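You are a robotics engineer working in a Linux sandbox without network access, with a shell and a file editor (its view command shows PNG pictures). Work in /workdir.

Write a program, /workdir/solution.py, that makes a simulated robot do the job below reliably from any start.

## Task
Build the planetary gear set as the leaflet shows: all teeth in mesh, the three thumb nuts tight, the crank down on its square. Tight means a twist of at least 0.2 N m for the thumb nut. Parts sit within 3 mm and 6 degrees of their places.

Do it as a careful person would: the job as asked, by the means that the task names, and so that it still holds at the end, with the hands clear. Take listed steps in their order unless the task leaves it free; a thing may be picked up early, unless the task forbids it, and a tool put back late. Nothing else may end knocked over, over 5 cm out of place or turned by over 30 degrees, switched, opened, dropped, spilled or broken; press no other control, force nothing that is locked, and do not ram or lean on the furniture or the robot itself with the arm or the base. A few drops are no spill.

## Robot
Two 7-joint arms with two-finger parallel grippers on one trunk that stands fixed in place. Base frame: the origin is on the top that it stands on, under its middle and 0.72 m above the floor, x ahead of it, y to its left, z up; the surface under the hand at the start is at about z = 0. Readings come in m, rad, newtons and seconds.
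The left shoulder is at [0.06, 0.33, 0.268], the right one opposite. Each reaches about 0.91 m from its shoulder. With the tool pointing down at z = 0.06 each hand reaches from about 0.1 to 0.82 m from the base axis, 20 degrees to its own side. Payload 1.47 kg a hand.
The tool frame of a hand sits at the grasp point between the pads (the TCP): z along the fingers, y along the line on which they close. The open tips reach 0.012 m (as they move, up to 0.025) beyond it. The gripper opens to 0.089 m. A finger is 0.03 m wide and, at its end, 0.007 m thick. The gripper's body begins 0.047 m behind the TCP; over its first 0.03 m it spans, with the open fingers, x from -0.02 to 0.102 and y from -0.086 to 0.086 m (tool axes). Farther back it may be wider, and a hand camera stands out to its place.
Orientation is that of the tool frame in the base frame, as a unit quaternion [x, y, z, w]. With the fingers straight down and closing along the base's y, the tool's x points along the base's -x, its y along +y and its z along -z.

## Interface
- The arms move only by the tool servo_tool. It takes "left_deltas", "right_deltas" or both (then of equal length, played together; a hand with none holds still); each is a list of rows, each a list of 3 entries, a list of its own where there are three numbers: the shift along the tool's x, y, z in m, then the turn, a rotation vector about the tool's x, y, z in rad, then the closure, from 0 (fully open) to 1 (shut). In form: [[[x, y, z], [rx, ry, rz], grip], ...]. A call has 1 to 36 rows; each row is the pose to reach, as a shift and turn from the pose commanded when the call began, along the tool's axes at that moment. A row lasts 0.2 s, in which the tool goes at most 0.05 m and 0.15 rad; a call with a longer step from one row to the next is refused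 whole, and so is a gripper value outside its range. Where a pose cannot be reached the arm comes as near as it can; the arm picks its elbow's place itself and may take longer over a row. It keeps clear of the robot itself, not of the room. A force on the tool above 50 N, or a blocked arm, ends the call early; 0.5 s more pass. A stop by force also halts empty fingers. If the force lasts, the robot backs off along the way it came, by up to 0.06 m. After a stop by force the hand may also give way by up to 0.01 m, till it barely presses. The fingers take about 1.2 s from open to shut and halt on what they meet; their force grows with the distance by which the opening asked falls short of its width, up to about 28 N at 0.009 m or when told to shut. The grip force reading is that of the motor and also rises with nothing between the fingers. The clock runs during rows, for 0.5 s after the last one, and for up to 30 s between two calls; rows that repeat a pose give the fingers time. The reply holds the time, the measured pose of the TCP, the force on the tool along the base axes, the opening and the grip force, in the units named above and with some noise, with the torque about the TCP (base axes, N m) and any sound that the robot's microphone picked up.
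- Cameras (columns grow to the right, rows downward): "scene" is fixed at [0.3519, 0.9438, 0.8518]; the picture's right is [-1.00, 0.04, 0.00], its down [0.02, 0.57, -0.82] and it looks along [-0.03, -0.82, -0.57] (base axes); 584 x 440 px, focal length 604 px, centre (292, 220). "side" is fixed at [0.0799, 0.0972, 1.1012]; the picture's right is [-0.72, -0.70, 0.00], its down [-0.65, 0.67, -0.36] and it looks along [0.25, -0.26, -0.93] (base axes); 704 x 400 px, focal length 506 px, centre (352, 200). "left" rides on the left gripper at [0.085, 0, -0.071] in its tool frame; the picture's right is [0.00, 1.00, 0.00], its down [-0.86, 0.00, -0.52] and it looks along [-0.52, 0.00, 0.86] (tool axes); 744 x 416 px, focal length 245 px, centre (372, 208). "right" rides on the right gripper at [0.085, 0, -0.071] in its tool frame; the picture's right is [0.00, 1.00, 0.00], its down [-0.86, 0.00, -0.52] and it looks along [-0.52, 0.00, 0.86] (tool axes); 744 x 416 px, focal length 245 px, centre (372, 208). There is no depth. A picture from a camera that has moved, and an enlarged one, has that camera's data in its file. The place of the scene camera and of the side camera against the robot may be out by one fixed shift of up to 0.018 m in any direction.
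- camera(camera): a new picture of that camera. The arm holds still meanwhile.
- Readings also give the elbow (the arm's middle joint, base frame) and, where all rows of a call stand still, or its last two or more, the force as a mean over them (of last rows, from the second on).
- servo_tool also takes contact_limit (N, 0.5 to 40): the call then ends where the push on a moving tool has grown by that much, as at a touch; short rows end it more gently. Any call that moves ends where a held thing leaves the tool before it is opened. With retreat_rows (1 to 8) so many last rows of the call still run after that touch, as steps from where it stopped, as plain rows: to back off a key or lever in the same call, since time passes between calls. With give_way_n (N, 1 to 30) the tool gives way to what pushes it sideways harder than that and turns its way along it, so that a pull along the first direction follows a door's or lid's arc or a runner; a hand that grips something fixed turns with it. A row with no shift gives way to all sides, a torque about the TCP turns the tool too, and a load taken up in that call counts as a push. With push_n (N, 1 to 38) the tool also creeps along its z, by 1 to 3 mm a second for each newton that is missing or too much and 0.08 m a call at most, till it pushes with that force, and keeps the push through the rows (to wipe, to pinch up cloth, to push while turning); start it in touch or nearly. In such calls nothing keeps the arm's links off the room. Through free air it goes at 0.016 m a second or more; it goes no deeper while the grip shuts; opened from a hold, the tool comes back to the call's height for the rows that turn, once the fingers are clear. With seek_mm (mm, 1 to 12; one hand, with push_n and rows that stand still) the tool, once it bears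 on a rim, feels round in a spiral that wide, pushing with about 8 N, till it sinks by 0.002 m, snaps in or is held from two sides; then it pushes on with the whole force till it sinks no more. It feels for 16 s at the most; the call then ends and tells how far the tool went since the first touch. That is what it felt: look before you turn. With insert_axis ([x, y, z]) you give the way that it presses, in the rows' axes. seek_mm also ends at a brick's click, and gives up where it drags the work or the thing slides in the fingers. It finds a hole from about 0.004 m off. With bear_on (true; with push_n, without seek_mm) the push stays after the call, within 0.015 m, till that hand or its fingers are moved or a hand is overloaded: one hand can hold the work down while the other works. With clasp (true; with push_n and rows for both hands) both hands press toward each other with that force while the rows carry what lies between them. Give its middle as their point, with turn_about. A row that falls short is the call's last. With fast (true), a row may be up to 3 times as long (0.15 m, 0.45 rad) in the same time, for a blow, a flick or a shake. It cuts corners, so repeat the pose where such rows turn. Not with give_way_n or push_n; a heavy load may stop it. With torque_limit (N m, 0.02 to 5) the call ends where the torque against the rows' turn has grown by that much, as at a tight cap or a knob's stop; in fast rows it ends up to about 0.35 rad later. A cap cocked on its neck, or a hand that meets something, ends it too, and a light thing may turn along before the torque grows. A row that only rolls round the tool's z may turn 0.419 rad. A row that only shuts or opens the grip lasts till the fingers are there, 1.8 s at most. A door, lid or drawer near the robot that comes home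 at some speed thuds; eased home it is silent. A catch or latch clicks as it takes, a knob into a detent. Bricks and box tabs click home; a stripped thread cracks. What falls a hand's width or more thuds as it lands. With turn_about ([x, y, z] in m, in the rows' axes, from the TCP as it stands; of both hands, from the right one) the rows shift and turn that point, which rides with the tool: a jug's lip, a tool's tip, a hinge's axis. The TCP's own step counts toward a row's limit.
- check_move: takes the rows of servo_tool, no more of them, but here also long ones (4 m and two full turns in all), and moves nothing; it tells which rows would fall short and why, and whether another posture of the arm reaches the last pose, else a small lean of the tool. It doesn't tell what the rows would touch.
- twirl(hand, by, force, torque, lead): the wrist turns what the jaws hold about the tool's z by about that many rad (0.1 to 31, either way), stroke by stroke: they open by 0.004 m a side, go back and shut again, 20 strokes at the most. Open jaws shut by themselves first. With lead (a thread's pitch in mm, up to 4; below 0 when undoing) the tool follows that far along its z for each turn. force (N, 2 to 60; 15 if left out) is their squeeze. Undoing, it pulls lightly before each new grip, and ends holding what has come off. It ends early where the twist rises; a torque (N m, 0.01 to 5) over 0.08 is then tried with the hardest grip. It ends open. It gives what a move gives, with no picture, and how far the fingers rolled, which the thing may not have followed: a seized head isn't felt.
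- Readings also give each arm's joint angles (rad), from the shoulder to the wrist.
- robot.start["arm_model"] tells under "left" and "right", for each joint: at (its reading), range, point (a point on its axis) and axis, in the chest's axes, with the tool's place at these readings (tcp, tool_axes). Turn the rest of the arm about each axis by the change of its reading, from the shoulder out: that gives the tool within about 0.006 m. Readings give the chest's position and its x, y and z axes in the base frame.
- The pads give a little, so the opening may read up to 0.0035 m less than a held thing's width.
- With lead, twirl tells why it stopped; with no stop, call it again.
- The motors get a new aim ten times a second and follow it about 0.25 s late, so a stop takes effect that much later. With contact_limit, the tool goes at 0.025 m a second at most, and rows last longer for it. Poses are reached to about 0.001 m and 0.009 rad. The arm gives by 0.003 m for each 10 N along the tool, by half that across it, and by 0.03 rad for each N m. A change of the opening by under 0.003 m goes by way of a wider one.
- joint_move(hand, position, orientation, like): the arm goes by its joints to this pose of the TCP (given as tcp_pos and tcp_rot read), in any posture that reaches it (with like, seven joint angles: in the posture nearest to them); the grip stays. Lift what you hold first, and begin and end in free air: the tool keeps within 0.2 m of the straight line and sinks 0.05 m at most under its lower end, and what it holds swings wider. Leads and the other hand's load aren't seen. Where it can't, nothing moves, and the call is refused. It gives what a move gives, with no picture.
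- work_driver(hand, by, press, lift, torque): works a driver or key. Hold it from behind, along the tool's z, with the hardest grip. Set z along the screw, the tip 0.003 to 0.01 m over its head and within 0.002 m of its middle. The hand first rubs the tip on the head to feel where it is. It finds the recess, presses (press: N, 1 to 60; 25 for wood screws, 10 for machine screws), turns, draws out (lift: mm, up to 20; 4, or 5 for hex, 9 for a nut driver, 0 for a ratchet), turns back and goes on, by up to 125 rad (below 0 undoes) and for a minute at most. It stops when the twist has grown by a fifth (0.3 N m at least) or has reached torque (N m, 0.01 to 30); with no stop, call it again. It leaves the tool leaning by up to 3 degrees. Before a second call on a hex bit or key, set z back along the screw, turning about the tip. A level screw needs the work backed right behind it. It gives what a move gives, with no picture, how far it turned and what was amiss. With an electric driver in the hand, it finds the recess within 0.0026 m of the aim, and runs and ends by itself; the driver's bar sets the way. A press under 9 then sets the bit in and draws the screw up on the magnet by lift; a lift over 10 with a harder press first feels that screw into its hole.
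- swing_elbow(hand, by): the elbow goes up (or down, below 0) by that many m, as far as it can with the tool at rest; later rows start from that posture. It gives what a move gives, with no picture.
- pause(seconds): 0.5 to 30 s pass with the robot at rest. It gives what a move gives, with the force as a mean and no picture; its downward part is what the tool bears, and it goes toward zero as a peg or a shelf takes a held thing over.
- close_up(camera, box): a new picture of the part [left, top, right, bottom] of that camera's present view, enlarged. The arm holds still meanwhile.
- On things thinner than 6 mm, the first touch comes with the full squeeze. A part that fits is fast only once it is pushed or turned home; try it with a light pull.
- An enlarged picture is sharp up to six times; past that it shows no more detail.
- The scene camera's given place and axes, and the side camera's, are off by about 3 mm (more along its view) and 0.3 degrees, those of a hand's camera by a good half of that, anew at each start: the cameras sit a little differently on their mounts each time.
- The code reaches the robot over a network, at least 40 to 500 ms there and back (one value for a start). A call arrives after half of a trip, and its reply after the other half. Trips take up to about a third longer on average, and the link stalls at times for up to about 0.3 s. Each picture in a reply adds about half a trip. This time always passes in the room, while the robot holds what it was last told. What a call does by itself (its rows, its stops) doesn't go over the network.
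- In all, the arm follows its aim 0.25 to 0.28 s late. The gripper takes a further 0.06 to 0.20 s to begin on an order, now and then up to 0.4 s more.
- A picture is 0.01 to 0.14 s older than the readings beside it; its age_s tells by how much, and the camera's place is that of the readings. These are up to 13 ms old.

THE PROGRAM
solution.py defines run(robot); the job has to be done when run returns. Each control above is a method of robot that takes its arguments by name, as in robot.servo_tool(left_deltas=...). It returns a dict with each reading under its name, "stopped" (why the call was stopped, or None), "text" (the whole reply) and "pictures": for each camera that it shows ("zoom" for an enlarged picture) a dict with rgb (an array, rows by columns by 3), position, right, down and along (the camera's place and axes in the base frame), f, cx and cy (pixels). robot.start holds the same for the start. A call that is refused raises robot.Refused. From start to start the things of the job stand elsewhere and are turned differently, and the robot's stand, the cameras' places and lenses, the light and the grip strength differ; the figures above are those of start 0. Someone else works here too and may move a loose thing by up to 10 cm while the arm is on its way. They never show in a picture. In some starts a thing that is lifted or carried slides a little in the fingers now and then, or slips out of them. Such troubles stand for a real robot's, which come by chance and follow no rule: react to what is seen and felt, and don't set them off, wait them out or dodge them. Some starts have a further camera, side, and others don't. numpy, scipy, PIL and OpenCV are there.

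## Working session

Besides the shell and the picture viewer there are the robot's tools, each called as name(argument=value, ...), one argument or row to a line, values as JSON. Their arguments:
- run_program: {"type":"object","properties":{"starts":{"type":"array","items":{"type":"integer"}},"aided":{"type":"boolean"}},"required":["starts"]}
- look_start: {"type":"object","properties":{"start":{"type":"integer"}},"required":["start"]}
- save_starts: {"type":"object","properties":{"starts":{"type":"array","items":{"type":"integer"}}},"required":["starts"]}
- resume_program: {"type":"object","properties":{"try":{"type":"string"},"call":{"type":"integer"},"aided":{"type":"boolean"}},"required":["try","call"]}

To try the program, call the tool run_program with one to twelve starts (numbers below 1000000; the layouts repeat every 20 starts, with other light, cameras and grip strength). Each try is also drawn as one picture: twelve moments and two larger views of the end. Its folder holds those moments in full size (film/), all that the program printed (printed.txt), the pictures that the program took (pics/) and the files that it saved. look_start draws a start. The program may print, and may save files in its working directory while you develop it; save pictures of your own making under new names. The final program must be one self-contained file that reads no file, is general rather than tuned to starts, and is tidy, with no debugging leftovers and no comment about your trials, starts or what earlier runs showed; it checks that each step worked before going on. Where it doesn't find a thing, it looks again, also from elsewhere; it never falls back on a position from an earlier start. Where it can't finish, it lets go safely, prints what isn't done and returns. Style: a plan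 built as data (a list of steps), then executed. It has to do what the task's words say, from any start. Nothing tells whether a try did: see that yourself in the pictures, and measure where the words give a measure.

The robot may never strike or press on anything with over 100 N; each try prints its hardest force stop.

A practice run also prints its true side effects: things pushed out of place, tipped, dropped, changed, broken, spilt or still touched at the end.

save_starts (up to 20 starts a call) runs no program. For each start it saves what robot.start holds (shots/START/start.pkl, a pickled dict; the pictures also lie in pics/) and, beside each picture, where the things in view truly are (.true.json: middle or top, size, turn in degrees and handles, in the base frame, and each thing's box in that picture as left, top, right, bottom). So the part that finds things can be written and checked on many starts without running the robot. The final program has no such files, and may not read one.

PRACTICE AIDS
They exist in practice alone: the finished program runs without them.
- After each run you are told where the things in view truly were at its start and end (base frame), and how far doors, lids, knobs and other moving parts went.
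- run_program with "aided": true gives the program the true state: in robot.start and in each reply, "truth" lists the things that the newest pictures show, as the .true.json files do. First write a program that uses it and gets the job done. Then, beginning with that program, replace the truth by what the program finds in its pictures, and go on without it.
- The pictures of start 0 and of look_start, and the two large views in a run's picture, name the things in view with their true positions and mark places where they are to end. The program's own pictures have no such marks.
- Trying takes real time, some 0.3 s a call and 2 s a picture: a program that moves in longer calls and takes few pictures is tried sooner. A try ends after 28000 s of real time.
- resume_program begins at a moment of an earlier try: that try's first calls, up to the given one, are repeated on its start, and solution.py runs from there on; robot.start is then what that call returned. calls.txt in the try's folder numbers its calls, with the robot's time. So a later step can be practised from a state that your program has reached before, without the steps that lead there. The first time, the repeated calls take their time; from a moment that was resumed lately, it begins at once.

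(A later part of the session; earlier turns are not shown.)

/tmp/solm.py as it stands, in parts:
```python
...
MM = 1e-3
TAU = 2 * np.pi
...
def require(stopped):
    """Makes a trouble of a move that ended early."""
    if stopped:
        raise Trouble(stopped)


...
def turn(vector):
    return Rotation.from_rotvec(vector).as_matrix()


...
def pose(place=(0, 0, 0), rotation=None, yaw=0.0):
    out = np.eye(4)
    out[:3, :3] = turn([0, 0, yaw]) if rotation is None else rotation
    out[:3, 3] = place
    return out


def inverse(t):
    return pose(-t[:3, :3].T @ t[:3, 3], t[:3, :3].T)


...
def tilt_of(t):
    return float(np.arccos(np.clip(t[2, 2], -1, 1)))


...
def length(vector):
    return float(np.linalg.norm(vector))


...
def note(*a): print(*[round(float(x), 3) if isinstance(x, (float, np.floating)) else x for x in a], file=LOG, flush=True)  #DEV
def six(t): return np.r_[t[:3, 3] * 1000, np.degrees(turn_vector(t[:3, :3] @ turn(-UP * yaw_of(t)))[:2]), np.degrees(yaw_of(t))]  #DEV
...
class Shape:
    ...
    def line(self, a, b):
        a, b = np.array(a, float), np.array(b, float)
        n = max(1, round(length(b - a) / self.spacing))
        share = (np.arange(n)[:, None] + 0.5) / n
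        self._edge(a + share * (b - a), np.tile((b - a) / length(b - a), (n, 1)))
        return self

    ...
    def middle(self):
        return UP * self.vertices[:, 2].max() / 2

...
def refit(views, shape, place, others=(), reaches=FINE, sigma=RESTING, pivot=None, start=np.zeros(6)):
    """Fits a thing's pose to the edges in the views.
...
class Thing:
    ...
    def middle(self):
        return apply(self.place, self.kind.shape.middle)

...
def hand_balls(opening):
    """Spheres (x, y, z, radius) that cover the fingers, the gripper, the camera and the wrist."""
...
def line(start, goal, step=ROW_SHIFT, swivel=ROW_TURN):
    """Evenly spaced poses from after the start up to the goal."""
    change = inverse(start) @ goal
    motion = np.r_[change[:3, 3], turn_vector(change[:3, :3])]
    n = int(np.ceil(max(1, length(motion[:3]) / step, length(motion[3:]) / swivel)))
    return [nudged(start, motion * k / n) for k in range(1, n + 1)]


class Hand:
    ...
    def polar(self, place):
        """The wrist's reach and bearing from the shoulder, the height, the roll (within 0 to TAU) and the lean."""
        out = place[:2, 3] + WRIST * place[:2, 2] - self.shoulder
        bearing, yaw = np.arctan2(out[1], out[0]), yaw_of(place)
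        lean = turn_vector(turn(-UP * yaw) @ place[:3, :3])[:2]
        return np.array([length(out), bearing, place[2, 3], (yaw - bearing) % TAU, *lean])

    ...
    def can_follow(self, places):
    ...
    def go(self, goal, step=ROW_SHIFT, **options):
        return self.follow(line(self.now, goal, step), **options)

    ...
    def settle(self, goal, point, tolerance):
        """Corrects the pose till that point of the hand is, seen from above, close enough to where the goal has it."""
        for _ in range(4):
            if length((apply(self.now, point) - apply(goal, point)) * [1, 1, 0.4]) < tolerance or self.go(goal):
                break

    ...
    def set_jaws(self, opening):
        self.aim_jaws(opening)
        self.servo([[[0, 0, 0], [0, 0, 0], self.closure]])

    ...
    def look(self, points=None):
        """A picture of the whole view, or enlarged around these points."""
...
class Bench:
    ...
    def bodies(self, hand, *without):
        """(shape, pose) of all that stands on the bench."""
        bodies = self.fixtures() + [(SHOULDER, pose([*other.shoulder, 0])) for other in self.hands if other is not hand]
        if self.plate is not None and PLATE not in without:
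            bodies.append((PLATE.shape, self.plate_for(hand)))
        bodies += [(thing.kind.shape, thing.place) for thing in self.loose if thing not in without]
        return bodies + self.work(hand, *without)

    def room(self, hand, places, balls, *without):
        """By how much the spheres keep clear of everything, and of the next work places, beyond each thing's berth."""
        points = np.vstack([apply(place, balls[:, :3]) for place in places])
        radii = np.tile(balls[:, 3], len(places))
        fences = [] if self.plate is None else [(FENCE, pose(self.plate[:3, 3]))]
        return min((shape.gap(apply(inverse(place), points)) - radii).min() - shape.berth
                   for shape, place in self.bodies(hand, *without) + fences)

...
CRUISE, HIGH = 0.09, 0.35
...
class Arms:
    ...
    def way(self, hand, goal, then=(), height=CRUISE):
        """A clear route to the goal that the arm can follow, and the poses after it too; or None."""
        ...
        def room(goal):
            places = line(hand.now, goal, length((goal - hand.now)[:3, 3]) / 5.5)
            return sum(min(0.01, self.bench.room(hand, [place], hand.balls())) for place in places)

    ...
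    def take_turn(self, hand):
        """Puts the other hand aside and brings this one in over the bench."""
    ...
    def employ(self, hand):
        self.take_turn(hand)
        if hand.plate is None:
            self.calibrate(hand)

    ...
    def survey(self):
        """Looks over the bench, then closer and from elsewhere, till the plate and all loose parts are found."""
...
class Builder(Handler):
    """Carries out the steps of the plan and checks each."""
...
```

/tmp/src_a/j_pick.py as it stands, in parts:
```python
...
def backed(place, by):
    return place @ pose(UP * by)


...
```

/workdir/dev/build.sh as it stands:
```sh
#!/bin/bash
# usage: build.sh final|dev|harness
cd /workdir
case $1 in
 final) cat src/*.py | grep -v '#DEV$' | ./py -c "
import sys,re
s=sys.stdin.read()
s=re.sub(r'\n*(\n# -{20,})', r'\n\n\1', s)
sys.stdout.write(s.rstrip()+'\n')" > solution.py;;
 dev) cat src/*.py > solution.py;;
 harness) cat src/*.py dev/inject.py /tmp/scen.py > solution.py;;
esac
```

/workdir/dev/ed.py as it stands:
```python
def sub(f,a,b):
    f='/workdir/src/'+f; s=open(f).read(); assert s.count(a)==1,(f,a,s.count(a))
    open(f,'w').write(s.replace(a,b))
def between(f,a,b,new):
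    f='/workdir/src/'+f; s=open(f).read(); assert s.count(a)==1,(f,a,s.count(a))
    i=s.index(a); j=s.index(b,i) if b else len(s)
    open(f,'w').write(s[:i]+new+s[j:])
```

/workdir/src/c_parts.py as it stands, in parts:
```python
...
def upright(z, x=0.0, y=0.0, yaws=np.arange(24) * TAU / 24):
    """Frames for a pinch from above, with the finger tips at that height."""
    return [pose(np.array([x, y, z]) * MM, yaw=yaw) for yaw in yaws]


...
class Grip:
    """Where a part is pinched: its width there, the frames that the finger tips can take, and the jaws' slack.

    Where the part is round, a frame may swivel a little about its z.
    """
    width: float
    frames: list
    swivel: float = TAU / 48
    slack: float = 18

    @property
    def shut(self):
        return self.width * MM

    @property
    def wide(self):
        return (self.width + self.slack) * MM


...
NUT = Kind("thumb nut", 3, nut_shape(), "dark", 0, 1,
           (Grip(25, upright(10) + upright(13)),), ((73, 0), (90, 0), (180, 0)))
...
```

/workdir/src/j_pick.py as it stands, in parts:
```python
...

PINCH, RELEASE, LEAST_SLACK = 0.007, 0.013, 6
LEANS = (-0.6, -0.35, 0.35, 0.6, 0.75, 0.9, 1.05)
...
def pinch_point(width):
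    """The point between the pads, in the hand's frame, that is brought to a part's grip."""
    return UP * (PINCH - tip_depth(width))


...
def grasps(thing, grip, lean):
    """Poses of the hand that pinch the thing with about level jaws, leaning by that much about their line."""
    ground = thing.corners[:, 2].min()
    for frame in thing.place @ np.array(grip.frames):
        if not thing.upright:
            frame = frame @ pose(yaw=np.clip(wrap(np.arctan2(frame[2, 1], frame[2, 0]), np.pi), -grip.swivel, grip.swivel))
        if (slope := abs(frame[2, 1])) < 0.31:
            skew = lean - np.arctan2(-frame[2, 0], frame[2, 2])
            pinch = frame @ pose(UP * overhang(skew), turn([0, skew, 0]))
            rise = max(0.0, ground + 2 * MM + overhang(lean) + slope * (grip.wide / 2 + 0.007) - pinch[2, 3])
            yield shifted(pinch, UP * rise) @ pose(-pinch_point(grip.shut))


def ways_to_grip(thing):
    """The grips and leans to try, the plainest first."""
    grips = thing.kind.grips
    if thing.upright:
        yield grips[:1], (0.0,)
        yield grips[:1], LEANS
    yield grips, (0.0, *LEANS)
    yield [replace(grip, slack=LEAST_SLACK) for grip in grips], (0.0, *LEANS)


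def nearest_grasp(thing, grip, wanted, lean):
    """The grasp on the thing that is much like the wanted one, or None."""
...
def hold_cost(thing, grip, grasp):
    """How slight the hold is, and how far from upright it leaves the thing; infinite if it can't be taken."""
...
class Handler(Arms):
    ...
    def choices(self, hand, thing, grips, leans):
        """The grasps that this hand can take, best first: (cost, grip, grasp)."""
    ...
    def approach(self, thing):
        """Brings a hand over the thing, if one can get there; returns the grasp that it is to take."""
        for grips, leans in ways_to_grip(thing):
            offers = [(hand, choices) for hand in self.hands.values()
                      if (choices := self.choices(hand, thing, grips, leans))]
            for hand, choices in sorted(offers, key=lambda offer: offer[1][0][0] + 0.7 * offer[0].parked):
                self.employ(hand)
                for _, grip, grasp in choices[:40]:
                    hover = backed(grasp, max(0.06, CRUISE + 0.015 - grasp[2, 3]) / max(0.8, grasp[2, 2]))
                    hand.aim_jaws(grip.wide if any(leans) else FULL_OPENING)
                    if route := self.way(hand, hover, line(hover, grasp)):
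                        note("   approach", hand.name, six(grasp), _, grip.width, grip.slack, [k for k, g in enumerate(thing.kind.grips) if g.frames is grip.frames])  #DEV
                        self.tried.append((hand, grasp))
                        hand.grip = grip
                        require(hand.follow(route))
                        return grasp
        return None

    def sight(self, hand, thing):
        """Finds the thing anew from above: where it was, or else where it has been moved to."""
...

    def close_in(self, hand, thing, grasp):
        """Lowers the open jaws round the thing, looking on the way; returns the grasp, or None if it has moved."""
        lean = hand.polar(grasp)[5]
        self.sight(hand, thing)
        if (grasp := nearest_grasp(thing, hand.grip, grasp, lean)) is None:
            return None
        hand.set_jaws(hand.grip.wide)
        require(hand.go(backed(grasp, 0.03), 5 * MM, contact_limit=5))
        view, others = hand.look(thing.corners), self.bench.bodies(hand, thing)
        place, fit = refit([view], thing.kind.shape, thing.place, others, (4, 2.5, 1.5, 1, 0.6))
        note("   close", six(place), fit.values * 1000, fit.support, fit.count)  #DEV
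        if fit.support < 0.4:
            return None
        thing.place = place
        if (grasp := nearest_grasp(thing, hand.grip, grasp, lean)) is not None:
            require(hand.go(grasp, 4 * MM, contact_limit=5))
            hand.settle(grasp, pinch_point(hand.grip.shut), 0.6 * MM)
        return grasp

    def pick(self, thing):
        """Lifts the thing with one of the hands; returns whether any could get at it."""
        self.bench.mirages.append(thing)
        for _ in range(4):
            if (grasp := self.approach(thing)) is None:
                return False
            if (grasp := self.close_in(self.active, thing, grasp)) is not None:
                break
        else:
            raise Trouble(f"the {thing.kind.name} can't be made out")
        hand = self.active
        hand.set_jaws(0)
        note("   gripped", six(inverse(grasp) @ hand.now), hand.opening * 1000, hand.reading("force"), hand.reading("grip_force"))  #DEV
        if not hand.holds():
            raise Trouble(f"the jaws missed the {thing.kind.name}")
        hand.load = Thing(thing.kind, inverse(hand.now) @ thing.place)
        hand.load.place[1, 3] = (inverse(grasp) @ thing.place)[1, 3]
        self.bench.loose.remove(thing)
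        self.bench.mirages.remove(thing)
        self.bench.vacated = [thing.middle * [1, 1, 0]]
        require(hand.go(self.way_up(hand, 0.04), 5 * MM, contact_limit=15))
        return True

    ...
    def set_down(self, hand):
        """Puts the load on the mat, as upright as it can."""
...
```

```bash
cd /workdir && cat > /tmp/e.py <<'E'
from ed import *
sub('c_parts.py','''    Where the part is round, a frame may swivel a little about its z.
    """
    width: float
    frames: list
    swivel: float = TAU / 48
    slack: float = 18
''','''    Where the part is round, a frame may swivel a little about its z. Slides put the part off the pads' middle.
    """
    width: float
    frames: list
    swivel: float = TAU / 48
    slack: float = 18
    slides: tuple = (0,)
''')
sub('j_pick.py','''    for frame in thing.place @ np.array(grip.frames):
''','''    for frame, slide in product(thing.place @ np.array(grip.frames), grip.slides):
''')
sub('j_pick.py','''turn([0, skew, 0]))
            rise''','''turn([0, skew, 0])) @ pose([slide * MM, 0, 0])
            rise''')
sub('j_pick.py','''replace(grip, slack=LEAST_SLACK) for''','''replace(grip, slack=LEAST_SLACK, slides=(0, -8, 8)) for''')
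E
cp /tmp/e.py dev/_e.py && ./py dev/_e.py; cat > /tmp/scen.py <<'E'
SALT = 0; FORCE_SHOVE = False
def run(robot):
    b = Builder(robot)
    b.survey()
    nut = min((t for t in b.bench.loose if t.kind is NUT), key=lambda t: t.middle[0])
    note("NUT", six(nut.place))
    for name in ("right", "left"):
        hand = b.hands[name]
        b.take_turn(hand)
        for slack in (18, 6):
            grip = replace(NUT.grips[0], slack=slack, slides=(0, -8, 8), frames=upright(10))
            ch = b.choices(hand, nut, [grip], (0.0, *LEANS))
            note("PROBE", name, slack, len(ch))
            hand.set_jaws(grip.wide)
            for cost, _, grasp in ch[:30]:
                hover = backed(grasp, max(0.06, CRUISE + 0.015 - grasp[2, 3]) / max(0.8, grasp[2, 2]))
                route = b.way(hand, hover)
                if not route:
                    note("P", six(grasp), cost, "no way"); continue
                ok = [int(hand.can_follow([*route, *line(hover, backed(grasp, -d * MM))])) for d in (0, 5, 10, 15)]
                note("P", six(grasp), cost, np.degrees(tilt_of(grasp)), ok, 1000 * b.bench.room(hand, [grasp], hand_balls(grip.wide), nut), hold_cost(nut, grip, grasp) - 3 * tilt_of(grasp))
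E
dev/build.sh harness
```

```text
(no output)
```

run_program(
  starts=[418],
)

```text
start 418: the program ran to its end; ended at 100 s after 145 calls; force stops 0; side effects: none; picture: runs/026_start418/film.png
truly, at the start (base frame, m): flanged bush middle [0.166, -0.028, 0.018], turned -179.0 degrees; flanged bush middle [0.198, 0.056, 0.018], turned -168.0 degrees; flanged bush middle [0.257, 0.022, 0.018], turned 155.0 degrees; flanged bush middle [0.233, 0.102, 0.018], turned 8.0 degrees; sun gear middle [0.137, -0.142, 0.033], turned -44.0 degrees; planet gear middle [0.454, -0.566, 0.016], turned 174.0 degrees; planet gear middle [0.232, -0.386, 0.016], turned 59.0 degrees; planet gear middle [0.344, -0.349, 0.016], turned 172.0 degrees; ring gear middle [0.386, 0.08, 0.012], turned -90.0 degrees; gear bridge middle [0.498, -0.331, 0.008], turned -55.0 degrees; crank middle [0.34, -0.479, 0.025], turned 71.0 degrees; thumb nut middle [0.083, -0.249, 0.011], turned 171.0 degrees; thumb nut middle [0.334, -0.286, 0.011], turned 172.0 degrees; thumb nut middle [0.222, -0.132, 0.011], turned 70.0 degrees; gear set leaflet middle [0.594, -0.015, 0.133], turned -88.0 degrees; lower arm middle [0.261, -0.809, 0.067], turned -90.0 degrees
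truly, at the end (base frame, m): flanged bush middle [0.166, -0.028, 0.018], turned -179.0 degrees; flanged bush middle [0.198, 0.056, 0.018], turned -168.0 degrees; flanged bush middle [0.257, 0.022, 0.018], turned 155.0 degrees; flanged bush middle [0.233, 0.102, 0.018], turned 8.0 degrees; sun gear middle [0.137, -0.142, 0.033], turned -44.0 degrees; planet gear middle [0.454, -0.566, 0.016], turned 174.0 degrees; planet gear middle [0.232, -0.386, 0.016], turned 59.0 degrees; planet gear middle [0.344, -0.349, 0.016], turned 172.0 degrees; ring gear middle [0.386, 0.08, 0.012], turned -90.0 degrees; gear bridge middle [0.498, -0.331, 0.008], turned -55.0 degrees; crank middle [0.34, -0.479, 0.025], turned 71.0 degrees; thumb nut middle [0.083, -0.249, 0.011], turned 171.0 degrees; thumb nut middle [0.334, -0.286, 0.011], turned 172.0 degrees; thumb nut middle [0.222, -0.132, 0.011], turned 70.0 degrees; lower arm middle [0.261, -0.809, 0.067], turned -90.0 degrees; scrap tray middle [0.341, 0.335, 0.018], turned -90.0 degrees
```

```bash
cd /workdir && grep -E "^(P|NUT)" runs/026_start418/log.txt | cut -c1-130 | awk 'NR<=75'
```

```text
NUT [  80.62 -251.28   -0.      0.      0.      0.  ]
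PROBE right 18 5
P [  80.62 -240.96   39.34  -34.38   -0.    -90.  ] 4.287 34.377 [0, 0, 0, 0] 7.487 1.0
P [  80.62 -234.35   34.82  -34.38   -0.    -90.  ] 4.452 34.377 [1, 1, 1, 1] 5.63 1.0
P [  92.59 -239.31   34.82  -24.31   24.31 -135.  ] 5.037 34.377 [0, 0, 0, 0] 1.783 1.0
P [  95.28 -242.82   34.82  -17.19   29.77 -150.  ] 5.284 34.377 [0, 0, 0, 0] 1.108 1.0
P [  80.62 -247.56   43.86  -34.38   -0.    -90.  ] 5.298 34.377 [0, 0, 0, 0] 4.297 1.5
PROBE right 6 10
P [  80.62 -240.96   39.34  -34.38   -0.    -90.  ] 4.415 34.377 [0, 0, 0, 0] 6.526 1.0
P [  80.62 -234.35   34.82  -34.38   -0.    -90.  ] 4.452 34.377 [1, 1, 1, 1] 5.63 1.0
P [  95.28 -242.82   34.82  -17.19   29.77 -150.  ] 5.001 34.377 [0, 0, 0, 0] 3.228 1.0
P [  92.59 -239.31   34.82  -24.31   24.31 -135.  ] 5.037 34.377 [0, 0, 0, 0] 1.783 1.0
P [  89.56 -246.12   39.34  -17.19   29.77 -150.  ] 5.262 34.377 [0, 0, 0, 0] 2.476 1.0
P [  80.62 -247.56   43.86  -34.38   -0.    -90.  ] 5.426 34.377 [0, 0, 0, 0] 3.336 1.5
P [  68.65 -239.31   34.82  -24.31  -24.31  -45.  ] 5.713 34.377 [0, 0, 0, 0] 0.239 1.0
P [  96.97 -246.9    34.82   -8.9    33.21 -165.  ] 5.729 34.377 [0, 0, 0, 0] 0.239 1.0
P [  73.32 -243.98   39.34  -24.31  -24.31  -45.  ] 5.871 34.377 [0, 0, 0, 0] 0.239 1.0
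P [  90.59 -248.61   39.34   -8.9    33.21 -165.  ] 5.888 34.377 [0, 0, 0, 0] 0.239 1.0
PROBE left 18 2
P [  92.59 -239.31   34.82  -24.31   24.31 -135.  ] 6.17 34.377 [0, 0, 0, 0] 1.783 1.0
P [  95.28 -242.82   34.82  -17.19   29.77 -150.  ] 6.452 34.377 [0, 0, 0, 0] 1.108 1.0
PROBE left 6 5
P [  95.28 -242.82   34.82  -17.19   29.77 -150.  ] 6.169 34.377 [0, 0, 0, 0] 3.228 1.0
P [  92.59 -239.31   34.82  -24.31   24.31 -135.  ] 6.17 34.377 [0, 0, 0, 0] 1.783 1.0
P [  89.56 -246.12   39.34  -17.19   29.77 -150.  ] 6.266 34.377 [0, 0, 0, 0] 2.476 1.0
P [  68.65 -239.31   34.82  -24.31  -24.31  -45.  ] 6.313 34.377 [0, 0, 0, 0] 0.239 1.0
P [  96.97 -246.9    34.82   -8.9    33.21 -165.  ] 6.48 34.377 [0, 0, 0, 0] 0.239 1.0
```

```bash
cd /workdir && cat > dev/_e.py <<'E'
from ed import *
sub('j_pick.py','''PINCH, RELEASE, LEAST_SLACK = 0.007, 0.013, 6''','''PINCH, RELEASE, SPARE_DEPTH, LEAST_SLACK = 0.007, 0.013, 0.005, 6''')
sub('j_pick.py','''self.way(hand, hover, line(hover, grasp)):''','''self.way(hand, hover, line(hover, backed(grasp, -SPARE_DEPTH))):''')
between('j_pick.py','''    def close_in(self, hand, thing, grasp):''','''    def pick(self, thing):''','''    def close_in(self, hand, thing, grasp):
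        """Lowers the open jaws round the thing, looking on the way; returns the grasp, or None if another is needed."""
        lean = hand.polar(grasp)[5]
        self.sight(hand, thing)
        if (grasp := nearest_grasp(thing, hand.grip, grasp, lean)) is None:
            return None
        hand.set_jaws(hand.grip.wide)
        if not hand.can_follow(line(hand.now, backed(grasp, -SPARE_DEPTH))):
            self.tried.pop()
            return None
        require(hand.go(backed(grasp, 0.03), 5 * MM, contact_limit=5))
        view, others = hand.look(thing.corners), self.bench.bodies(hand, thing)
        place, fit = refit([view], thing.kind.shape, thing.place, others, (4, 2.5, 1.5, 1, 0.6))
        note("   close", six(place), fit.values * 1000, fit.support, fit.count)  #DEV
        if fit.support < 0.4:
            return None
        thing.place = place
        if (grasp := nearest_grasp(thing, hand.grip, grasp, lean)) is None:
            return None
        require(hand.go(grasp, 4 * MM, contact_limit=5))
        hand.settle(grasp, pinch_point(hand.grip.shut), 0.6 * MM)
        if length((hand.now - grasp)[:3, 3]) < 3 * MM:
            return grasp
        note("   short", six(inverse(grasp) @ hand.now))  #DEV
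        require(hand.go(backed(grasp, 0.03), 5 * MM, contact_limit=15))
        return None

''')
E
cat dev/ed.py; ./py dev/_e.py; sed -n '/def close_in/,/self.bench.mirages.append/p' src/j_pick.py | tail -8
cat > /tmp/scen.py <<'E'
SALT = 0; FORCE_SHOVE = False
def run(robot):
    b = Builder(robot)
    b.survey()
    nut = min((t for t in b.bench.loose if t.kind is NUT), key=lambda t: t.middle[0])
    note("NUT", six(nut.place))
    b.employ(b.hands["right"])
    note("PICKED", b.pick(nut))
    b.set_down(b.active)
E
dev/build.sh harness
```

```text
def sub(f,a,b):
    f='/workdir/src/'+f; s=open(f).read(); assert s.count(a)==1,(f,a,s.count(a))
    open(f,'w').write(s.replace(a,b))
def between(f,a,b,new):
    f='/workdir/src/'+f; s=open(f).read(); assert s.count(a)==1,(f,a,s.count(a))
    i=s.index(a); j=s.index(b,i) if b else len(s)
    open(f,'w').write(s[:i]+new+s[j:])
            return grasp
        note("   short", six(inverse(grasp) @ hand.now))  #DEV
        require(hand.go(backed(grasp, 0.03), 5 * MM, contact_limit=15))
        return None

    def pick(self, thing):
        """Lifts the thing with one of the hands; returns whether any could get at it."""
        self.bench.mirages.append(thing)
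```

run_program(
  starts=[418,218,38,118],
)

```text
start 418: the program ran to its end; ended at 144 s after 68 calls; force stops 0; side effects: none; picture: runs/027_start418/film.png
truly, at the start (base frame, m): flanged bush middle [0.166, -0.028, 0.018], turned -179.0 degrees; flanged bush middle [0.198, 0.056, 0.018], turned -168.0 degrees; flanged bush middle [0.257, 0.022, 0.018], turned 155.0 degrees; flanged bush middle [0.233, 0.102, 0.018], turned 8.0 degrees; sun gear middle [0.137, -0.142, 0.033], turned -44.0 degrees; planet gear middle [0.454, -0.566, 0.016], turned 174.0 degrees; planet gear middle [0.232, -0.386, 0.016], turned 59.0 degrees; planet gear middle [0.344, -0.349, 0.016], turned 172.0 degrees; ring gear middle [0.386, 0.08, 0.012], turned -90.0 degrees; gear bridge middle [0.498, -0.331, 0.008], turned -55.0 degrees; crank middle [0.34, -0.479, 0.025], turned 71.0 degrees; thumb nut middle [0.083, -0.249, 0.011], turned 171.0 degrees; thumb nut middle [0.334, -0.286, 0.011], turned 172.0 degrees; thumb nut middle [0.222, -0.132, 0.011], turned 70.0 degrees; gear set leaflet middle [0.594, -0.015, 0.133], turned -88.0 degrees; lower arm middle [0.261, -0.809, 0.067], turned -90.0 degrees
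truly, at the end (base frame, m): flanged bush middle [0.166, -0.028, 0.018], turned -179.0 degrees; flanged bush middle [0.198, 0.056, 0.018], turned -168.0 degrees; flanged bush middle [0.257, 0.022, 0.018], turned 155.0 degrees; flanged bush middle [0.233, 0.102, 0.018], turned 8.0 degrees; sun gear middle [0.137, -0.142, 0.033], turned -44.0 degrees; planet gear middle [0.454, -0.566, 0.016], turned 174.0 degrees; planet gear middle [0.232, -0.386, 0.016], turned 59.0 degrees; planet gear middle [0.344, -0.349, 0.016], turned 172.0 degrees; ring gear middle [0.386, 0.08, 0.012], turned -90.0 degrees; gear bridge middle [0.498, -0.331, 0.008], turned -55.0 degrees; crank middle [0.34, -0.479, 0.025], turned 71.0 degrees; thumb nut middle [0.476, -0.461, 0.011], turned 80.0 degrees; thumb nut middle [0.334, -0.286, 0.011], turned 172.0 degrees; thumb nut middle [0.222, -0.132, 0.011], turned 70.0 degrees; gear set leaflet middle [0.594, -0.015, 0.133], turned -88.0 degrees

start 218: the program ran to its end; ended at 184 s after 114 calls; force stops 0; side effects: none; picture: runs/027_start218/film.png
truly, at the start (base frame, m): flanged bush middle [0.166, -0.027, 0.018], turned -179.0 degrees; flanged bush middle [0.198, 0.056, 0.018], turned -168.0 degrees; flanged bush middle [0.257, 0.022, 0.018], turned 155.0 degrees; flanged bush middle [0.233, 0.102, 0.018], turned 8.0 degrees; sun gear middle [0.137, -0.142, 0.033], turned -44.0 degrees; planet gear middle [0.454, -0.566, 0.016], turned 174.0 degrees; planet gear middle [0.232, -0.386, 0.016], turned 59.0 degrees; planet gear middle [0.344, -0.349, 0.016], turned 172.0 degrees; ring gear middle [0.386, 0.08, 0.012], turned -90.0 degrees; gear bridge middle [0.498, -0.33, 0.008], turned -55.0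 degrees; crank middle [0.34, -0.479, 0.025], turned 71.0 degrees; thumb nut middle [0.083, -0.249, 0.011], turned 171.0 degrees; thumb nut middle [0.334, -0.286, 0.011], turned 172.0 degrees; thumb nut middle [0.223, -0.132, 0.011], turned 70.0 degrees; gear set leaflet middle [0.594, -0.015, 0.133], turned -88.0 degrees
truly, at the end (base frame, m): flanged bush middle [0.166, -0.027, 0.018], turned -179.0 degrees; flanged bush middle [0.198, 0.056, 0.018], turned -168.0 degrees; flanged bush middle [0.257, 0.022, 0.018], turned 155.0 degrees; flanged bush middle [0.233, 0.102, 0.018], turned 8.0 degrees; sun gear middle [0.137, -0.142, 0.033], turned -44.0 degrees; planet gear middle [0.454, -0.566, 0.016], turned 174.0 degrees; planet gear middle [0.232, -0.386, 0.016], turned 59.0 degrees; planet gear middle [0.344, -0.349, 0.016], turned 172.0 degrees; ring gear middle [0.386, 0.08, 0.012], turned -90.0 degrees; gear bridge middle [0.498, -0.33, 0.008], turned -55.0 degrees; crank middle [0.34, -0.479, 0.025], turned 71.0 degrees; thumb nut middle [0.476, -0.457, 0.011], turned 80.0 degrees; thumb nut middle [0.334, -0.286, 0.011], turned 172.0 degrees; thumb nut middle [0.223, -0.132, 0.011], turned 70.0 degrees; gear set leaflet middle [0.594, -0.015, 0.133], turned -88.0 degrees

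start 38: the program ran to its end; ended at 194 s after 92 calls; force stops 0; side effects: none; picture: runs/027_start38/film.png
truly, at the start (base frame, m): flanged bush middle [0.166, -0.028, 0.018], turned -179.0 degrees; flanged bush middle [0.198, 0.056, 0.018], turned -168.0 degrees; flanged bush middle [0.257, 0.022, 0.018], turned 155.0 degrees; flanged bush middle [0.233, 0.102, 0.018], turned 8.0 degrees; sun gear middle [0.137, -0.142, 0.033], turned -44.0 degrees; planet gear middle [0.454, -0.566, 0.016], turned 174.0 degrees; planet gear middle [0.232, -0.386, 0.016], turned 59.0 degrees; planet gear middle [0.344, -0.349, 0.016], turned 172.0 degrees; ring gear middle [0.386, 0.08, 0.012], turned -90.0 degrees; gear bridge middle [0.498, -0.331, 0.008], turned -55.0 degrees; crank middle [0.34, -0.479, 0.025], turned 71.0 degrees; thumb nut middle [0.083, -0.249, 0.011], turned 171.0 degrees; thumb nut middle [0.334, -0.286, 0.011], turned 172.0 degrees; thumb nut middle [0.222, -0.132, 0.011], turned 70.0 degrees; gear set leaflet middle [0.594, -0.015, 0.133], turned -88.0 degrees; lower arm middle [0.261, -0.809, 0.067], turned -90.0 degrees
truly, at the end (base frame, m): flanged bush middle [0.166, -0.028, 0.018], turned -179.0 degrees; flanged bush middle [0.198, 0.056, 0.018], turned -168.0 degrees; flanged bush middle [0.257, 0.022, 0.018], turned 155.0 degrees; flanged bush middle [0.233, 0.102, 0.018], turned 8.0 degrees; sun gear middle [0.137, -0.142, 0.033], turned -44.0 degrees; planet gear middle [0.454, -0.566, 0.016], turned 174.0 degrees; planet gear middle [0.232, -0.386, 0.016], turned 59.0 degrees; planet gear middle [0.344, -0.349, 0.016], turned 172.0 degrees; ring gear middle [0.386, 0.08, 0.012], turned -90.0 degrees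; gear bridge middle [0.498, -0.331, 0.008], turned -55.0 degrees; crank middle [0.34, -0.479, 0.025], turned 71.0 degrees; thumb nut middle [0.476, -0.461, 0.011], turned 80.0 degrees; thumb nut middle [0.334, -0.286, 0.011], turned 172.0 degrees; thumb nut middle [0.222, -0.132, 0.011], turned 70.0 degrees; gear set leaflet middle [0.594, -0.015, 0.133], turned -88.0 degrees

start 118: the program ran to its end; ended at 133 s after 57 calls; force stops 0; side effects: none; picture: runs/027_start118/film.png
truly, at the start (base frame, m): flanged bush middle [0.166, -0.027, 0.018], turned -179.0 degrees; flanged bush middle [0.198, 0.056, 0.018], turned -168.0 degrees; flanged bush middle [0.257, 0.022, 0.018], turned 155.0 degrees; flanged bush middle [0.233, 0.102, 0.018], turned 8.0 degrees; sun gear middle [0.137, -0.142, 0.033], turned -44.0 degrees; planet gear middle [0.454, -0.566, 0.016], turned 174.0 degrees; planet gear middle [0.232, -0.386, 0.016], turned 59.0 degrees; planet gear middle [0.344, -0.349, 0.016], turned 172.0 degrees; ring gear middle [0.386, 0.08, 0.012], turned -90.0 degrees; gear bridge middle [0.498, -0.33, 0.008], turned -55.0 degrees; crank middle [0.34, -0.479, 0.025], turned 71.0 degrees; thumb nut middle [0.083, -0.249, 0.011], turned 171.0 degrees; thumb nut middle [0.334, -0.286, 0.011], turned 172.0 degrees; thumb nut middle [0.223, -0.132, 0.011], turned 70.0 degrees; gear set leaflet middle [0.594, -0.015, 0.133], turned -88.0 degrees
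truly, at the end (base frame, m): flanged bush middle [0.166, -0.027, 0.018], turned -179.0 degrees; flanged bush middle [0.198, 0.056, 0.018], turned -168.0 degrees; flanged bush middle [0.257, 0.022, 0.018], turned 155.0 degrees; flanged bush middle [0.233, 0.102, 0.018], turned 8.0 degrees; sun gear middle [0.137, -0.142, 0.033], turned -44.0 degrees; planet gear middle [0.454, -0.566, 0.016], turned 174.0 degrees; planet gear middle [0.232, -0.386, 0.016], turned 59.0 degrees; planet gear middle [0.344, -0.349, 0.016], turned 172.0 degrees; ring gear middle [0.386, 0.08, 0.012], turned -90.0 degrees; gear bridge middle [0.498, -0.33, 0.008], turned -55.0 degrees; crank middle [0.34, -0.479, 0.025], turned 71.0 degrees; thumb nut middle [0.477, -0.459, 0.011], turned 81.0 degrees; thumb nut middle [0.334, -0.286, 0.011], turned 172.0 degrees; thumb nut middle [0.223, -0.132, 0.011], turned 70.0 degrees; gear set leaflet middle [0.594, -0.015, 0.133], turned -88.0 degrees
```

```bash
cd /workdir && for s in 418 218 38 118; do echo == $s; sed -n '/^NUT/,$p' runs/027_start$s/log.txt | grep -v "check:" | cut -c1-150;  sed -n '/^NUT/,$p' runs/027_start$s/log.txt | grep -c "check:"; done
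```

```text
== 418
NUT [  80.63 -251.44   -0.      0.      0.      0.  ]
calibrate right [ 0.24 -0.51  1.73  1.6  -1.48 -0.38  1.52  1.81  1.17] 0.84 1758
   approach right [  80.63 -234.51   34.82  -34.38   -0.    -90.  ] 4.454 25 6 [0]
   seen [  82.51 -250.39    0.      0.      0.      0.01] 0.779 [(array([  83., -250.,    0.,    0.]), np.float64(0.3))]
   close [  82.46 -250.2     0.      0.      0.      0.01] [-0.05  0.18  0.  ] 0.846 209
   gripped [ 0.21  0.14  0.8   0.25 -0.44 -0.  ] 25.6 [-0.4, -0.2, 0.3] 28.3
PICKED True
   in hand [-0.48  0.04  0.36] [ 0.12  0.37 -0.21] 0.993 150
   set down [ 475.66 -460.76    0.08    0.28   -0.74  -90.45] [ 491.9  -460.9    35.8     0.39   34.44  179.88] -0.079 25.6
   unwind from [0.002, -0.344, 0.248, 2.032, 0.082, 1.443, -0.077]
            to [0.302, -0.33, -0.002, 2.023, 0.0, 1.45, -0.003] [ 423.2  -218.3   350.9     0.      0.   -162.75]
12
== 218
NUT [  82.76 -248.31   -0.      0.      0.      0.  ]
calibrate right [ 1.43  1.42  0.45 -2.64 -1.36 -2.55  0.21 -0.72  3.29] 0.814 1783
   unwind from [0.009, -0.342, 0.239, 2.026, 0.084, 1.445, -0.077]
            to [0.304, -0.333, -0.005, 2.028, 0.0, 1.443, -0.005] [ 423.5  -217.9   349.9     0.13   -0.1  -162.62]
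calibrate left [-0.71 -0.17  0.45  0.53  1.15  1.84 -0.2   0.56 -2.7 ] 0.779 1835
   unwind from [-0.613, -0.464, 0.71, 2.009, 0.297, 1.496, -0.281]
            to [0.304, -0.332, -0.003, 2.026, -0.003, 1.445, 0.002] [423.2  217.8  349.8    0.21  -0.15 162.86]
   approach right [  82.76 -237.98   39.34  -34.38   -0.    -90.  ] 3.893 25 18 [0]
   seen [  82.81 -249.05   -0.      0.      0.      0.  ] 0.842 [(array([  83., -249.,    0.,    0.]), np.float64(0.33))]
   close [  82.28 -248.59   -0.      0.      0.      0.  ] [-0.54  0.46 -0.01] 0.837 209
   gripped [-0.16 -0.27  0.06  0.2  -0.19  0.1 ] 25.7 [-0.3, 0.1, 0.3] 27.8
PICKED True
   in hand [0.48 0.15 0.11] [-0.02  0.38  0.08] 0.984 164
   set down [ 476.62 -457.15   -0.06    0.21   -0.5   -90.4 ] [ 487.2  -457.1    38.9     0.19   34.44  179.76] -0.173 25.7
   unwind from [0.187, -0.342, 0.087, 2.033, 0.028, 1.445, -0.038]
            to [0.298, -0.333, 0.0, 2.028, 0.002, 1.445, -0.003] [ 422.9  -218.2   349.8     0.13   -0.1  -162.75]
34
== 38
NUT [  82.18 -250.88   -0.      0.      0.      0.  ]
calibrate right [-0.71  1.25 -1.57  1.36  1.36  1.09  0.83  1.44 -1.81] 0.851 1750
   unwind from [-0.422, -0.407, 0.572, 2.016, 0.218, 1.48, -0.204]
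            to [0.297, -0.333, 0.002, 2.028, 0.003, 1.442, 0.0] [ 423.2  -217.9   350.1     0.15   -0.21 -162.98]
calibrate left [-0.62 -0.55 -0.87 -3.79 -0.57 -0.42 -0.24 -0.08  3.11] 0.806 1843
   unwind from [-1.773, 0.545, 2.347, 2.011, -0.38, 1.536, 0.374]
            to [0.302, -0.333, -0.002, 2.028, 0.0, 1.445, -0.003] [422.6  217.8  349.7   -0.02  -0.11 162.62]
   approach right [  82.17 -240.56   39.34  -34.38   -0.    -90.  ] 4.246 25 18 [0]
   seen [  82.79 -250.13    0.      0.      0.      0.01] 0.934 [(array([  83., -250.,    0.,    0.]), np.float64(0.38)), (array([ 452., -324.,    0.,
   close [  82.69 -249.93    0.      0.      0.      0.01] [-0.1   0.19  0.02] 0.883 207
   gripped [-0.37 -0.19 -0.52  0.4   0.33  0.2 ] 25.6 [0.1, 0.8, -0.3] 28.2
PICKED True
   in hand [-0.23 -0.06  0.55] [ 0.03  0.41 -0.08] 0.978 162
   set down [ 475.87 -460.75    0.26    0.01   -0.16  -90.52] [ 485.7  -460.7    38.6    -0.08   34.3   179.88] 0.247 25.6
   unwind from [0.19, -0.337, 0.096, 2.032, 0.028, 1.443, -0.019]
            to [0.283, -0.335, 0.016, 2.032, 0.003, 1.44, -0.002] [ 422.9  -218.    349.5    -0.06   -0.36 -162.98]
12
== 118
NUT [  81.85 -247.8    -0.      0.      0.      0.  ]
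calibrate right [ 0.56 -0.85 -2.48 -0.61 -2.26 -1.5   0.14 -0.98  4.76] 0.855 1783
   approach right [  81.85 -237.48   39.34  -34.38   -0.    -90.  ] 3.889 25 18 [0]
   seen [  82.83 -250.46   -0.      0.      0.      0.01] 0.901 [(array([  83., -250.,    0.,    0.]), np.float64(0.36))]
   close [  82.31 -251.16   -0.      0.      0.      0.  ] [-0.52 -0.7  -0.09] 0.871 209
   gripped [-0.32  0.39  0.65 -0.15  0.07 -0.21] 25.8 [0.1, 0.4, 0.6] 27.6
PICKED True
   in hand [-1.24  0.02  0.56] [ 0.01  0.42 -0.03] 0.984 167
   set down [ 476.86 -459.28   -0.44    0.15   -0.43  -89.94] [ 486.3  -459.4    39.5     0.27   34.3   179.88] -0.483 25.8
   unwind from [0.103, -0.337, 0.162, 2.023, 0.056, 1.45, -0.052]
            to [0.297, -0.33, 0.0, 2.025, 0.003, 1.447, -0.007] [ 423.3  -217.8   350.1     0.23    0.03 -162.64]
0
```

```bash
cd /workdir && mkdir -p keep/src_028 && cp src/* keep/src_028/ && dev/build.sh final && wc solution.py && grep -nE "note\(|six\(|DEV|open\(|truth|LOG|ELBOW" solution.py; ./py -c "
import time; t=time.time()
import solution; print('ok', time.time()-t, len(solution.PLAN))"; ./py -m pyflakes solution.py 2>&1 | head; awk 'length>126' solution.py | wc -l; grep -n "#" solution.py | grep -v -- "-----" | head -20; cat src/b_shape.py src/d_view.py
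```

```text
 1922 11079 91415 solution.py
ok 0.8974707126617432 18
python3.13: No module named pyflakes
1
232:# The shapes follow the edges as they show in pictures, a little inside the chamfers.
799:# A hand's pose is its tool frame turned so that z points up: the camera then sits at -x, the jaws close along y.
# ---------------------------------------------------------------- shapes

class Shape:
    """A body made of convex solids, with sample points on its edges. Built in mm, kept in m."""

    def __init__(self, spacing, berth=1.5):
        self.spacing, self.berth = spacing, berth * MM
        self.solids, self.corners, self.barrels = [], [], []
        self.points, self.tangents = np.zeros((0, 3)), np.zeros((0, 3))

    def _edge(self, points, tangents):
        self.points = np.vstack([self.points, points * MM])
        self.tangents = np.vstack([self.tangents, tangents])

    def line(self, a, b):
        a, b = np.array(a, float), np.array(b, float)
        n = max(1, round(length(b - a) / self.spacing))
        share = (np.arange(n)[:, None] + 0.5) / n
        self._edge(a + share * (b - a), np.tile((b - a) / length(b - a), (n, 1)))
        return self

    def circle(self, radius, z, at=(0, 0)):
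        n = max(16, round(TAU * radius / self.spacing))
        a = np.arange(n) * TAU / n
        self._edge(np.c_[at[0] + radius * np.cos(a), at[1] + radius * np.sin(a), np.full(n, z)],
                   np.c_[-np.sin(a), np.cos(a), np.zeros(n)])
        return self

    def bore(self, radius, *ends, at=(0, 0)):
        for z in ends:
            self.circle(radius, z, at)
        return self

    def solid(self, low, high, z0, z1):
        """The solid between two like, convex, anticlockwise outlines at two heights."""
        low, high = np.c_[low, np.full(len(low), z0)] * MM, np.c_[high, np.full(len(high), z1)] * MM
        normals = np.cross(np.roll(low, -1, 0) - low, high - low)
        normals /= np.linalg.norm(normals, axis=1, keepdims=True)
        offsets = np.r_[(normals * low).sum(1), -z0 * MM, z1 * MM]
        self.solids.append((np.vstack([normals, -UP, UP]), offsets))
        self.corners.append(np.vstack([low, high]))
        return self

    def lathe(self, profile, at=(0, 0)):
        """A round body through the (radius, z) pairs of the profile."""
        a = np.arange(32) * TAU / 32
        unit = np.c_[np.cos(a), np.sin(a)]
        for (r0, z0), (r1, z1) in zip(profile, profile[1:]):
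            if z1 > z0:
                self.solid(at + r0 * unit, at + r1 * unit, z0, z1)
                if r0 == r1:
                    self.barrels.append(np.array([*at, r0, z0, z1]) * MM)
        for radius, z in profile:
            self.circle(radius, z, at)
        return self

    def prism(self, outline, z0, z1, sides=None, uprights=None):
        """An upright block; sides and uprights name those of its edges that can be seen."""
        outline = np.array(outline, float)
        n = len(outline)
        for k in range(n) if sides is None else sides:
            for z in (z0, z1):
                self.line([*outline[k], z], [*outline[(k + 1) % n], z])
        for k in range(n) if uprights is None else uprights:
            self.line([*outline[k], z0], [*outline[k], z1])
        return self.solid(outline, outline, z0, z1)

    def edges(self, eye):
        """All edge samples, with the flanks of round solids as they appear from the eye."""
        points, tangents = [self.points], [self.tangents]
        for x, y, radius, z0, z1 in self.barrels:
            reach = np.hypot(eye[0] - x, eye[1] - y)
            if reach > 1.3 * radius:
                n = max(1, round((z1 - z0) / (self.spacing * MM)))
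                z = z0 + (np.arange(n) + 0.5) / n * (z1 - z0)
                for side in (-1, 1):
                    a = np.arctan2(eye[1] - y, eye[0] - x) + side * np.arccos(radius / reach)
                    points.append(np.c_[np.full(n, x + radius * np.cos(a)), np.full(n, y + radius * np.sin(a)), z])
                    tangents.append(np.tile(UP, (n, 1)))
        return np.vstack(points), np.vstack(tangents)

    @cached_property
    def faces(self):
        """All normals and offsets, and where each solid's faces begin."""
        normals, offsets = zip(*self.solids)
        return np.vstack(normals), np.concatenate(offsets), np.cumsum([0, *map(len, offsets)])[:-1]

    @cached_property
    def vertices(self):
        return np.vstack(self.corners)

    @cached_property
    def middle(self):
        return UP * self.vertices[:, 2].max() / 2

    @cached_property
    def radius(self):
        return float(np.linalg.norm(self.vertices - self.middle, axis=1).max())

    @cached_property
    def filling(self):
        """Some points spread through the body, and more just inside its corners."""
        dice = np.random.default_rng(0)
        points = dice.uniform(self.vertices.min(0), self.vertices.max(0), (1500, 3))
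        inward = np.vstack([corners.mean(0) - corners for corners in self.corners])
        corners = self.vertices + MM * inward / np.linalg.norm(inward, axis=1, keepdims=True)
        return np.vstack([points[self.gap(points) < 0][:40], dice.permutation(corners)[:80]])

    def gap(self, points):
        """How far, at the least, each point is from the body; below zero inside it."""
        normals, offsets, starts = self.faces
        gaps = np.linalg.norm(points - self.middle, axis=1) - self.radius
        near = gaps < 0.08
        if near.any():
            gaps[near] = np.maximum.reduceat(points[near] @ normals.T - offsets, starts, axis=1).min(1)
        return gaps

    def hides(self, points, eye, margin):
        """Which points the body, grown by the margin, hides from the eye (all in the body's frame)."""
        normals, offsets, starts = self.faces
        ray = eye - points
        nearest = np.clip(((self.middle - points) * ray).sum(1) / (ray * ray).sum(1), 0, 1)
        hidden = np.linalg.norm(points + nearest[:, None] * ray - self.middle, axis=1) < self.radius + margin
        if hidden.any():
            rate = (ray[hidden] @ normals.T).astype(np.float32) + 1e-12
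            at = (offsets + margin - points[hidden] @ normals.T).astype(np.float32) / rate
            enter = np.maximum.reduceat(np.where(rate < 0, at, 0), starts, axis=1)
            leave = np.minimum.reduceat(np.where(rate > 0, at, 1), starts, axis=1)
            hidden[hidden] = (enter < leave).any(1)
        return hidden


def spun(outline, angle):
    return np.array(outline, float) @ turn([0, 0, angle])[:2, :2].T


def box(x0, x1, y0, y1):
    return np.array([(x0, y0), (x1, y0), (x1, y1), (x0, y1)], float)


# ---------------------------------------------------------------- pictures and model fitting

class View:
    """A picture with its camera. The mount is the camera's small offset from its stated place."""

    def __init__(self, picture, mount=None, blocks=()):
        self.rgb = picture["rgb"]
        self.f, self.centre = picture["f"], np.array([picture["cx"], picture["cy"]]) - 0.5
        axes = np.array([picture["right"], picture["down"], picture["along"]], float).T
        self.stated = pose(picture["position"], Rotation.from_matrix(axes).as_matrix())
        self.mount = np.zeros(6) if mount is None else mount
        self.blocks = list(blocks)
        self.masks, self._tones = None, {}

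    @property
    def frame(self):
        return nudged(self.stated, self.mount)

    def behind(self, blocks):
        """The same picture without what these (shape, pose) pairs cover."""
        view = copy(self)
        view.blocks, view.masks = [*self.blocks, *blocks], None
        return view

    def project(self, points, frame=None):
        local = apply(inverse(self.frame if frame is None else frame), points)
        depth = np.maximum(local[..., 2], 1e-3)
        return self.centre + self.f * local[..., :2] / depth[..., None], depth

    def lift(self, pixels, z):
        """Where the rays through these pixels meet the level z."""
        frame = self.frame
        pixels = np.asarray(pixels, float)
        rays = np.concatenate([(pixels - self.centre) / self.f, np.ones(pixels.shape[:-1] + (1,))], -1)
        rays = rays @ frame[:3, :3].T
        return frame[:3, 3] + rays * ((z - frame[2, 3]) / np.minimum(rays[..., 2], -1e-3))[..., None]

    def inside(self, pixels, border=0):
        height, width = self.rgb.shape[:2]
        return (pixels >= border).all(-1) & (pixels[..., 0] < width - 1 - border) & (pixels[..., 1] < height - 1 - border)

    def blocked(self, points, others=(), margin=1.0 * MM):
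        """Which points lie behind the fingers or behind the other (shape, pose) pairs."""
        hidden = np.zeros(len(points), bool)
        for shape, place in [*self.blocks, *others]:
            back = inverse(place)
            hidden |= shape.hides(apply(back, points), apply(back, self.frame[:3, 3]), margin)
        return hidden

    def tones(self, blur):
        """Log brightness and two log colour ratios, weighted so that shadows count for little."""
        blur = round(blur * 2) / 2
        if blur not in self._tones:
            smooth = cv2.GaussianBlur(self.rgb.astype(np.float32), (0, 0), blur)
            r, g, b = np.moveaxis(np.sqrt(smooth + 8.0), -1, 0)
            self._tones[blur] = np.dstack([(r + g + b) / 3, 1.6 * (r - g), 1.2 * (b - g)]) / 10
        return self._tones[blur]


def sample(image, pixels):
    pixels = pixels.astype(np.float32)
    return cv2.remap(image, pixels[..., 0], pixels[..., 1], cv2.INTER_LINEAR, borderMode=cv2.BORDER_REPLICATE)


def visible_edges(view, shape, place, others=()):
    """The shape's edge samples that the view shows: points and tangents in the shape's frame."""
    eye = apply(inverse(place), view.frame[:3, 3])
    points, tangents = shape.edges(eye)
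    keep = view.inside(view.project(apply(place, points))[0], 2)
    sight = (eye - points) / np.linalg.norm(eye - points, axis=1, keepdims=True)
    keep &= np.abs((sight * tangents).sum(1)) < 0.97
    points, tangents = points[keep], tangents[keep]
    keep = ~shape.hides(points, eye, -0.12 * MM) & ~view.blocked(apply(place, points), others)
    return points[keep], tangents[keep]


def edge_profiles(view, points, tangents, reach, steps=10):
    """Contrast across the expected edges, up to reach to both sides. Points are in the base frame."""
    pixels, depth = view.project(points)
    along = view.project(points + 0.2 * MM * tangents)[0] - pixels
    along /= np.linalg.norm(along, axis=1, keepdims=True) + 1e-12
    normals = np.c_[-along[:, 1], along[:, 0]]
    pitch = np.maximum(reach * view.f / depth / steps, 0.35)
    gap = max(1.0, float(np.median(pitch)))
    image = view.tones(max(0.8, 0.7 * gap))
    grid = pixels[:, None] + (pitch[:, None] * np.arange(-steps, steps + 1))[..., None] * normals[:, None]
    change = sum(sample(image, grid + gap * (normals + k * along)[:, None])
                 - sample(image, grid + gap * (k * along - normals)[:, None]) for k in (-1.2, 0, 1.2)) / 3
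    return pixels, normals, depth, pitch, np.linalg.norm(change, axis=-1) * view.inside(grid, 1)


def match_edges(view, points, tangents, reach):
    """For each expected edge point the likeliest edge in the picture: pixel, normal, m a pixel, weight."""
    pixels, normals, depth, pitch, contrast = edge_profiles(view, points, tangents, reach)
    steps = contrast.shape[1] // 2
    middle = contrast[:, 1:-1]
    peaks = (middle >= contrast[:, :-2]) & (middle > contrast[:, 2:])
    merit = peaks * middle / (middle + 0.25) * np.exp(-0.5 * (np.arange(1 - steps, steps) / (0.7 * steps)) ** 2)
    best, each = merit.argmax(1) + 1, np.arange(len(points))
    before, top, after = (contrast[each, best + k] for k in (-1, 0, 1))
    offset = best - steps + np.clip(0.5 * (before - after) / np.minimum(before - 2 * top + after, -1e-9), -0.5, 0.5)
    weight = (merit.max(1) > 0) * np.clip((top - 0.02) / 0.12, 0, 1)
    return pixels + (offset * pitch)[:, None] * normals, normals, depth / view.f, weight


@dataclass
class Fit:
    """Fitted values, the share of the expected edges that were found there, and how many were in view."""
    values: np.ndarray
    support: float
    count: int
    spread: np.ndarray


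def fit_edges(scene, sigma, reaches, start=None):
    """Fits parameters so that model edges lie on picture edges.

    scene(values) lists (view, camera frame, shape, pose, other bodies); sigma is each value's prior spread.
    """
    sigma = np.array(sigma, float)
    values = np.zeros(len(sigma)) if start is None else np.array(start, float)
    support, count, spread = 0.0, 0, sigma
    for reach in np.array(reaches) * MM:
        matches = []
        for view, frame, shape, place, others in scene(values):
            points, tangents = visible_edges(view, shape, place, others)
            seen = inverse(frame) @ place
            found = match_edges(view, apply(view.frame @ seen, points), tangents @ (view.frame @ seen)[:3, :3].T,
                                reach) if len(points) else None
            matches.append((points, found))
        count = sum(len(points) for points, _ in matches)
        if count < 12:
            return Fit(values, 0.0, count, sigma)

        def misses(trial):
            return np.concatenate([((view.project(apply(place, points), frame)[0] - found[0]) * found[1]).sum(1) * found[2]
                                   for (view, frame, _, place, _), (points, found) in zip(scene(trial), matches) if found])

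        weight = np.concatenate([found[3] for _, found in matches if found])
        grain = np.concatenate([found[2] for _, found in matches if found])
        noise = np.maximum(0.22 * reach, 0.4 * grain)
        miss = misses(values)
        slope = np.stack([(misses(values + 1e-3 * step) - miss) / 1e-3 for step in np.diag(sigma)], 1)
        step = np.zeros(len(sigma))
        for _ in range(5):
            trust = weight / (1 + ((miss + slope @ step) / noise) ** 2) ** 1.5 / (3 * noise) ** 2
            normal = slope.T @ (slope * trust[:, None]) + np.eye(len(sigma))
            step = -np.linalg.solve(normal, slope.T @ (trust * miss) + values / sigma)
        values = values + step * sigma
        spread = np.sqrt(np.diag(np.linalg.inv(normal))) * sigma
        close = np.abs(miss + slope @ step) < np.maximum(0.4 * MM, 0.9 * grain)
        support = float(np.mean(close * np.minimum(1, 3 * weight)))
    return Fit(values, support, count, spread)
```

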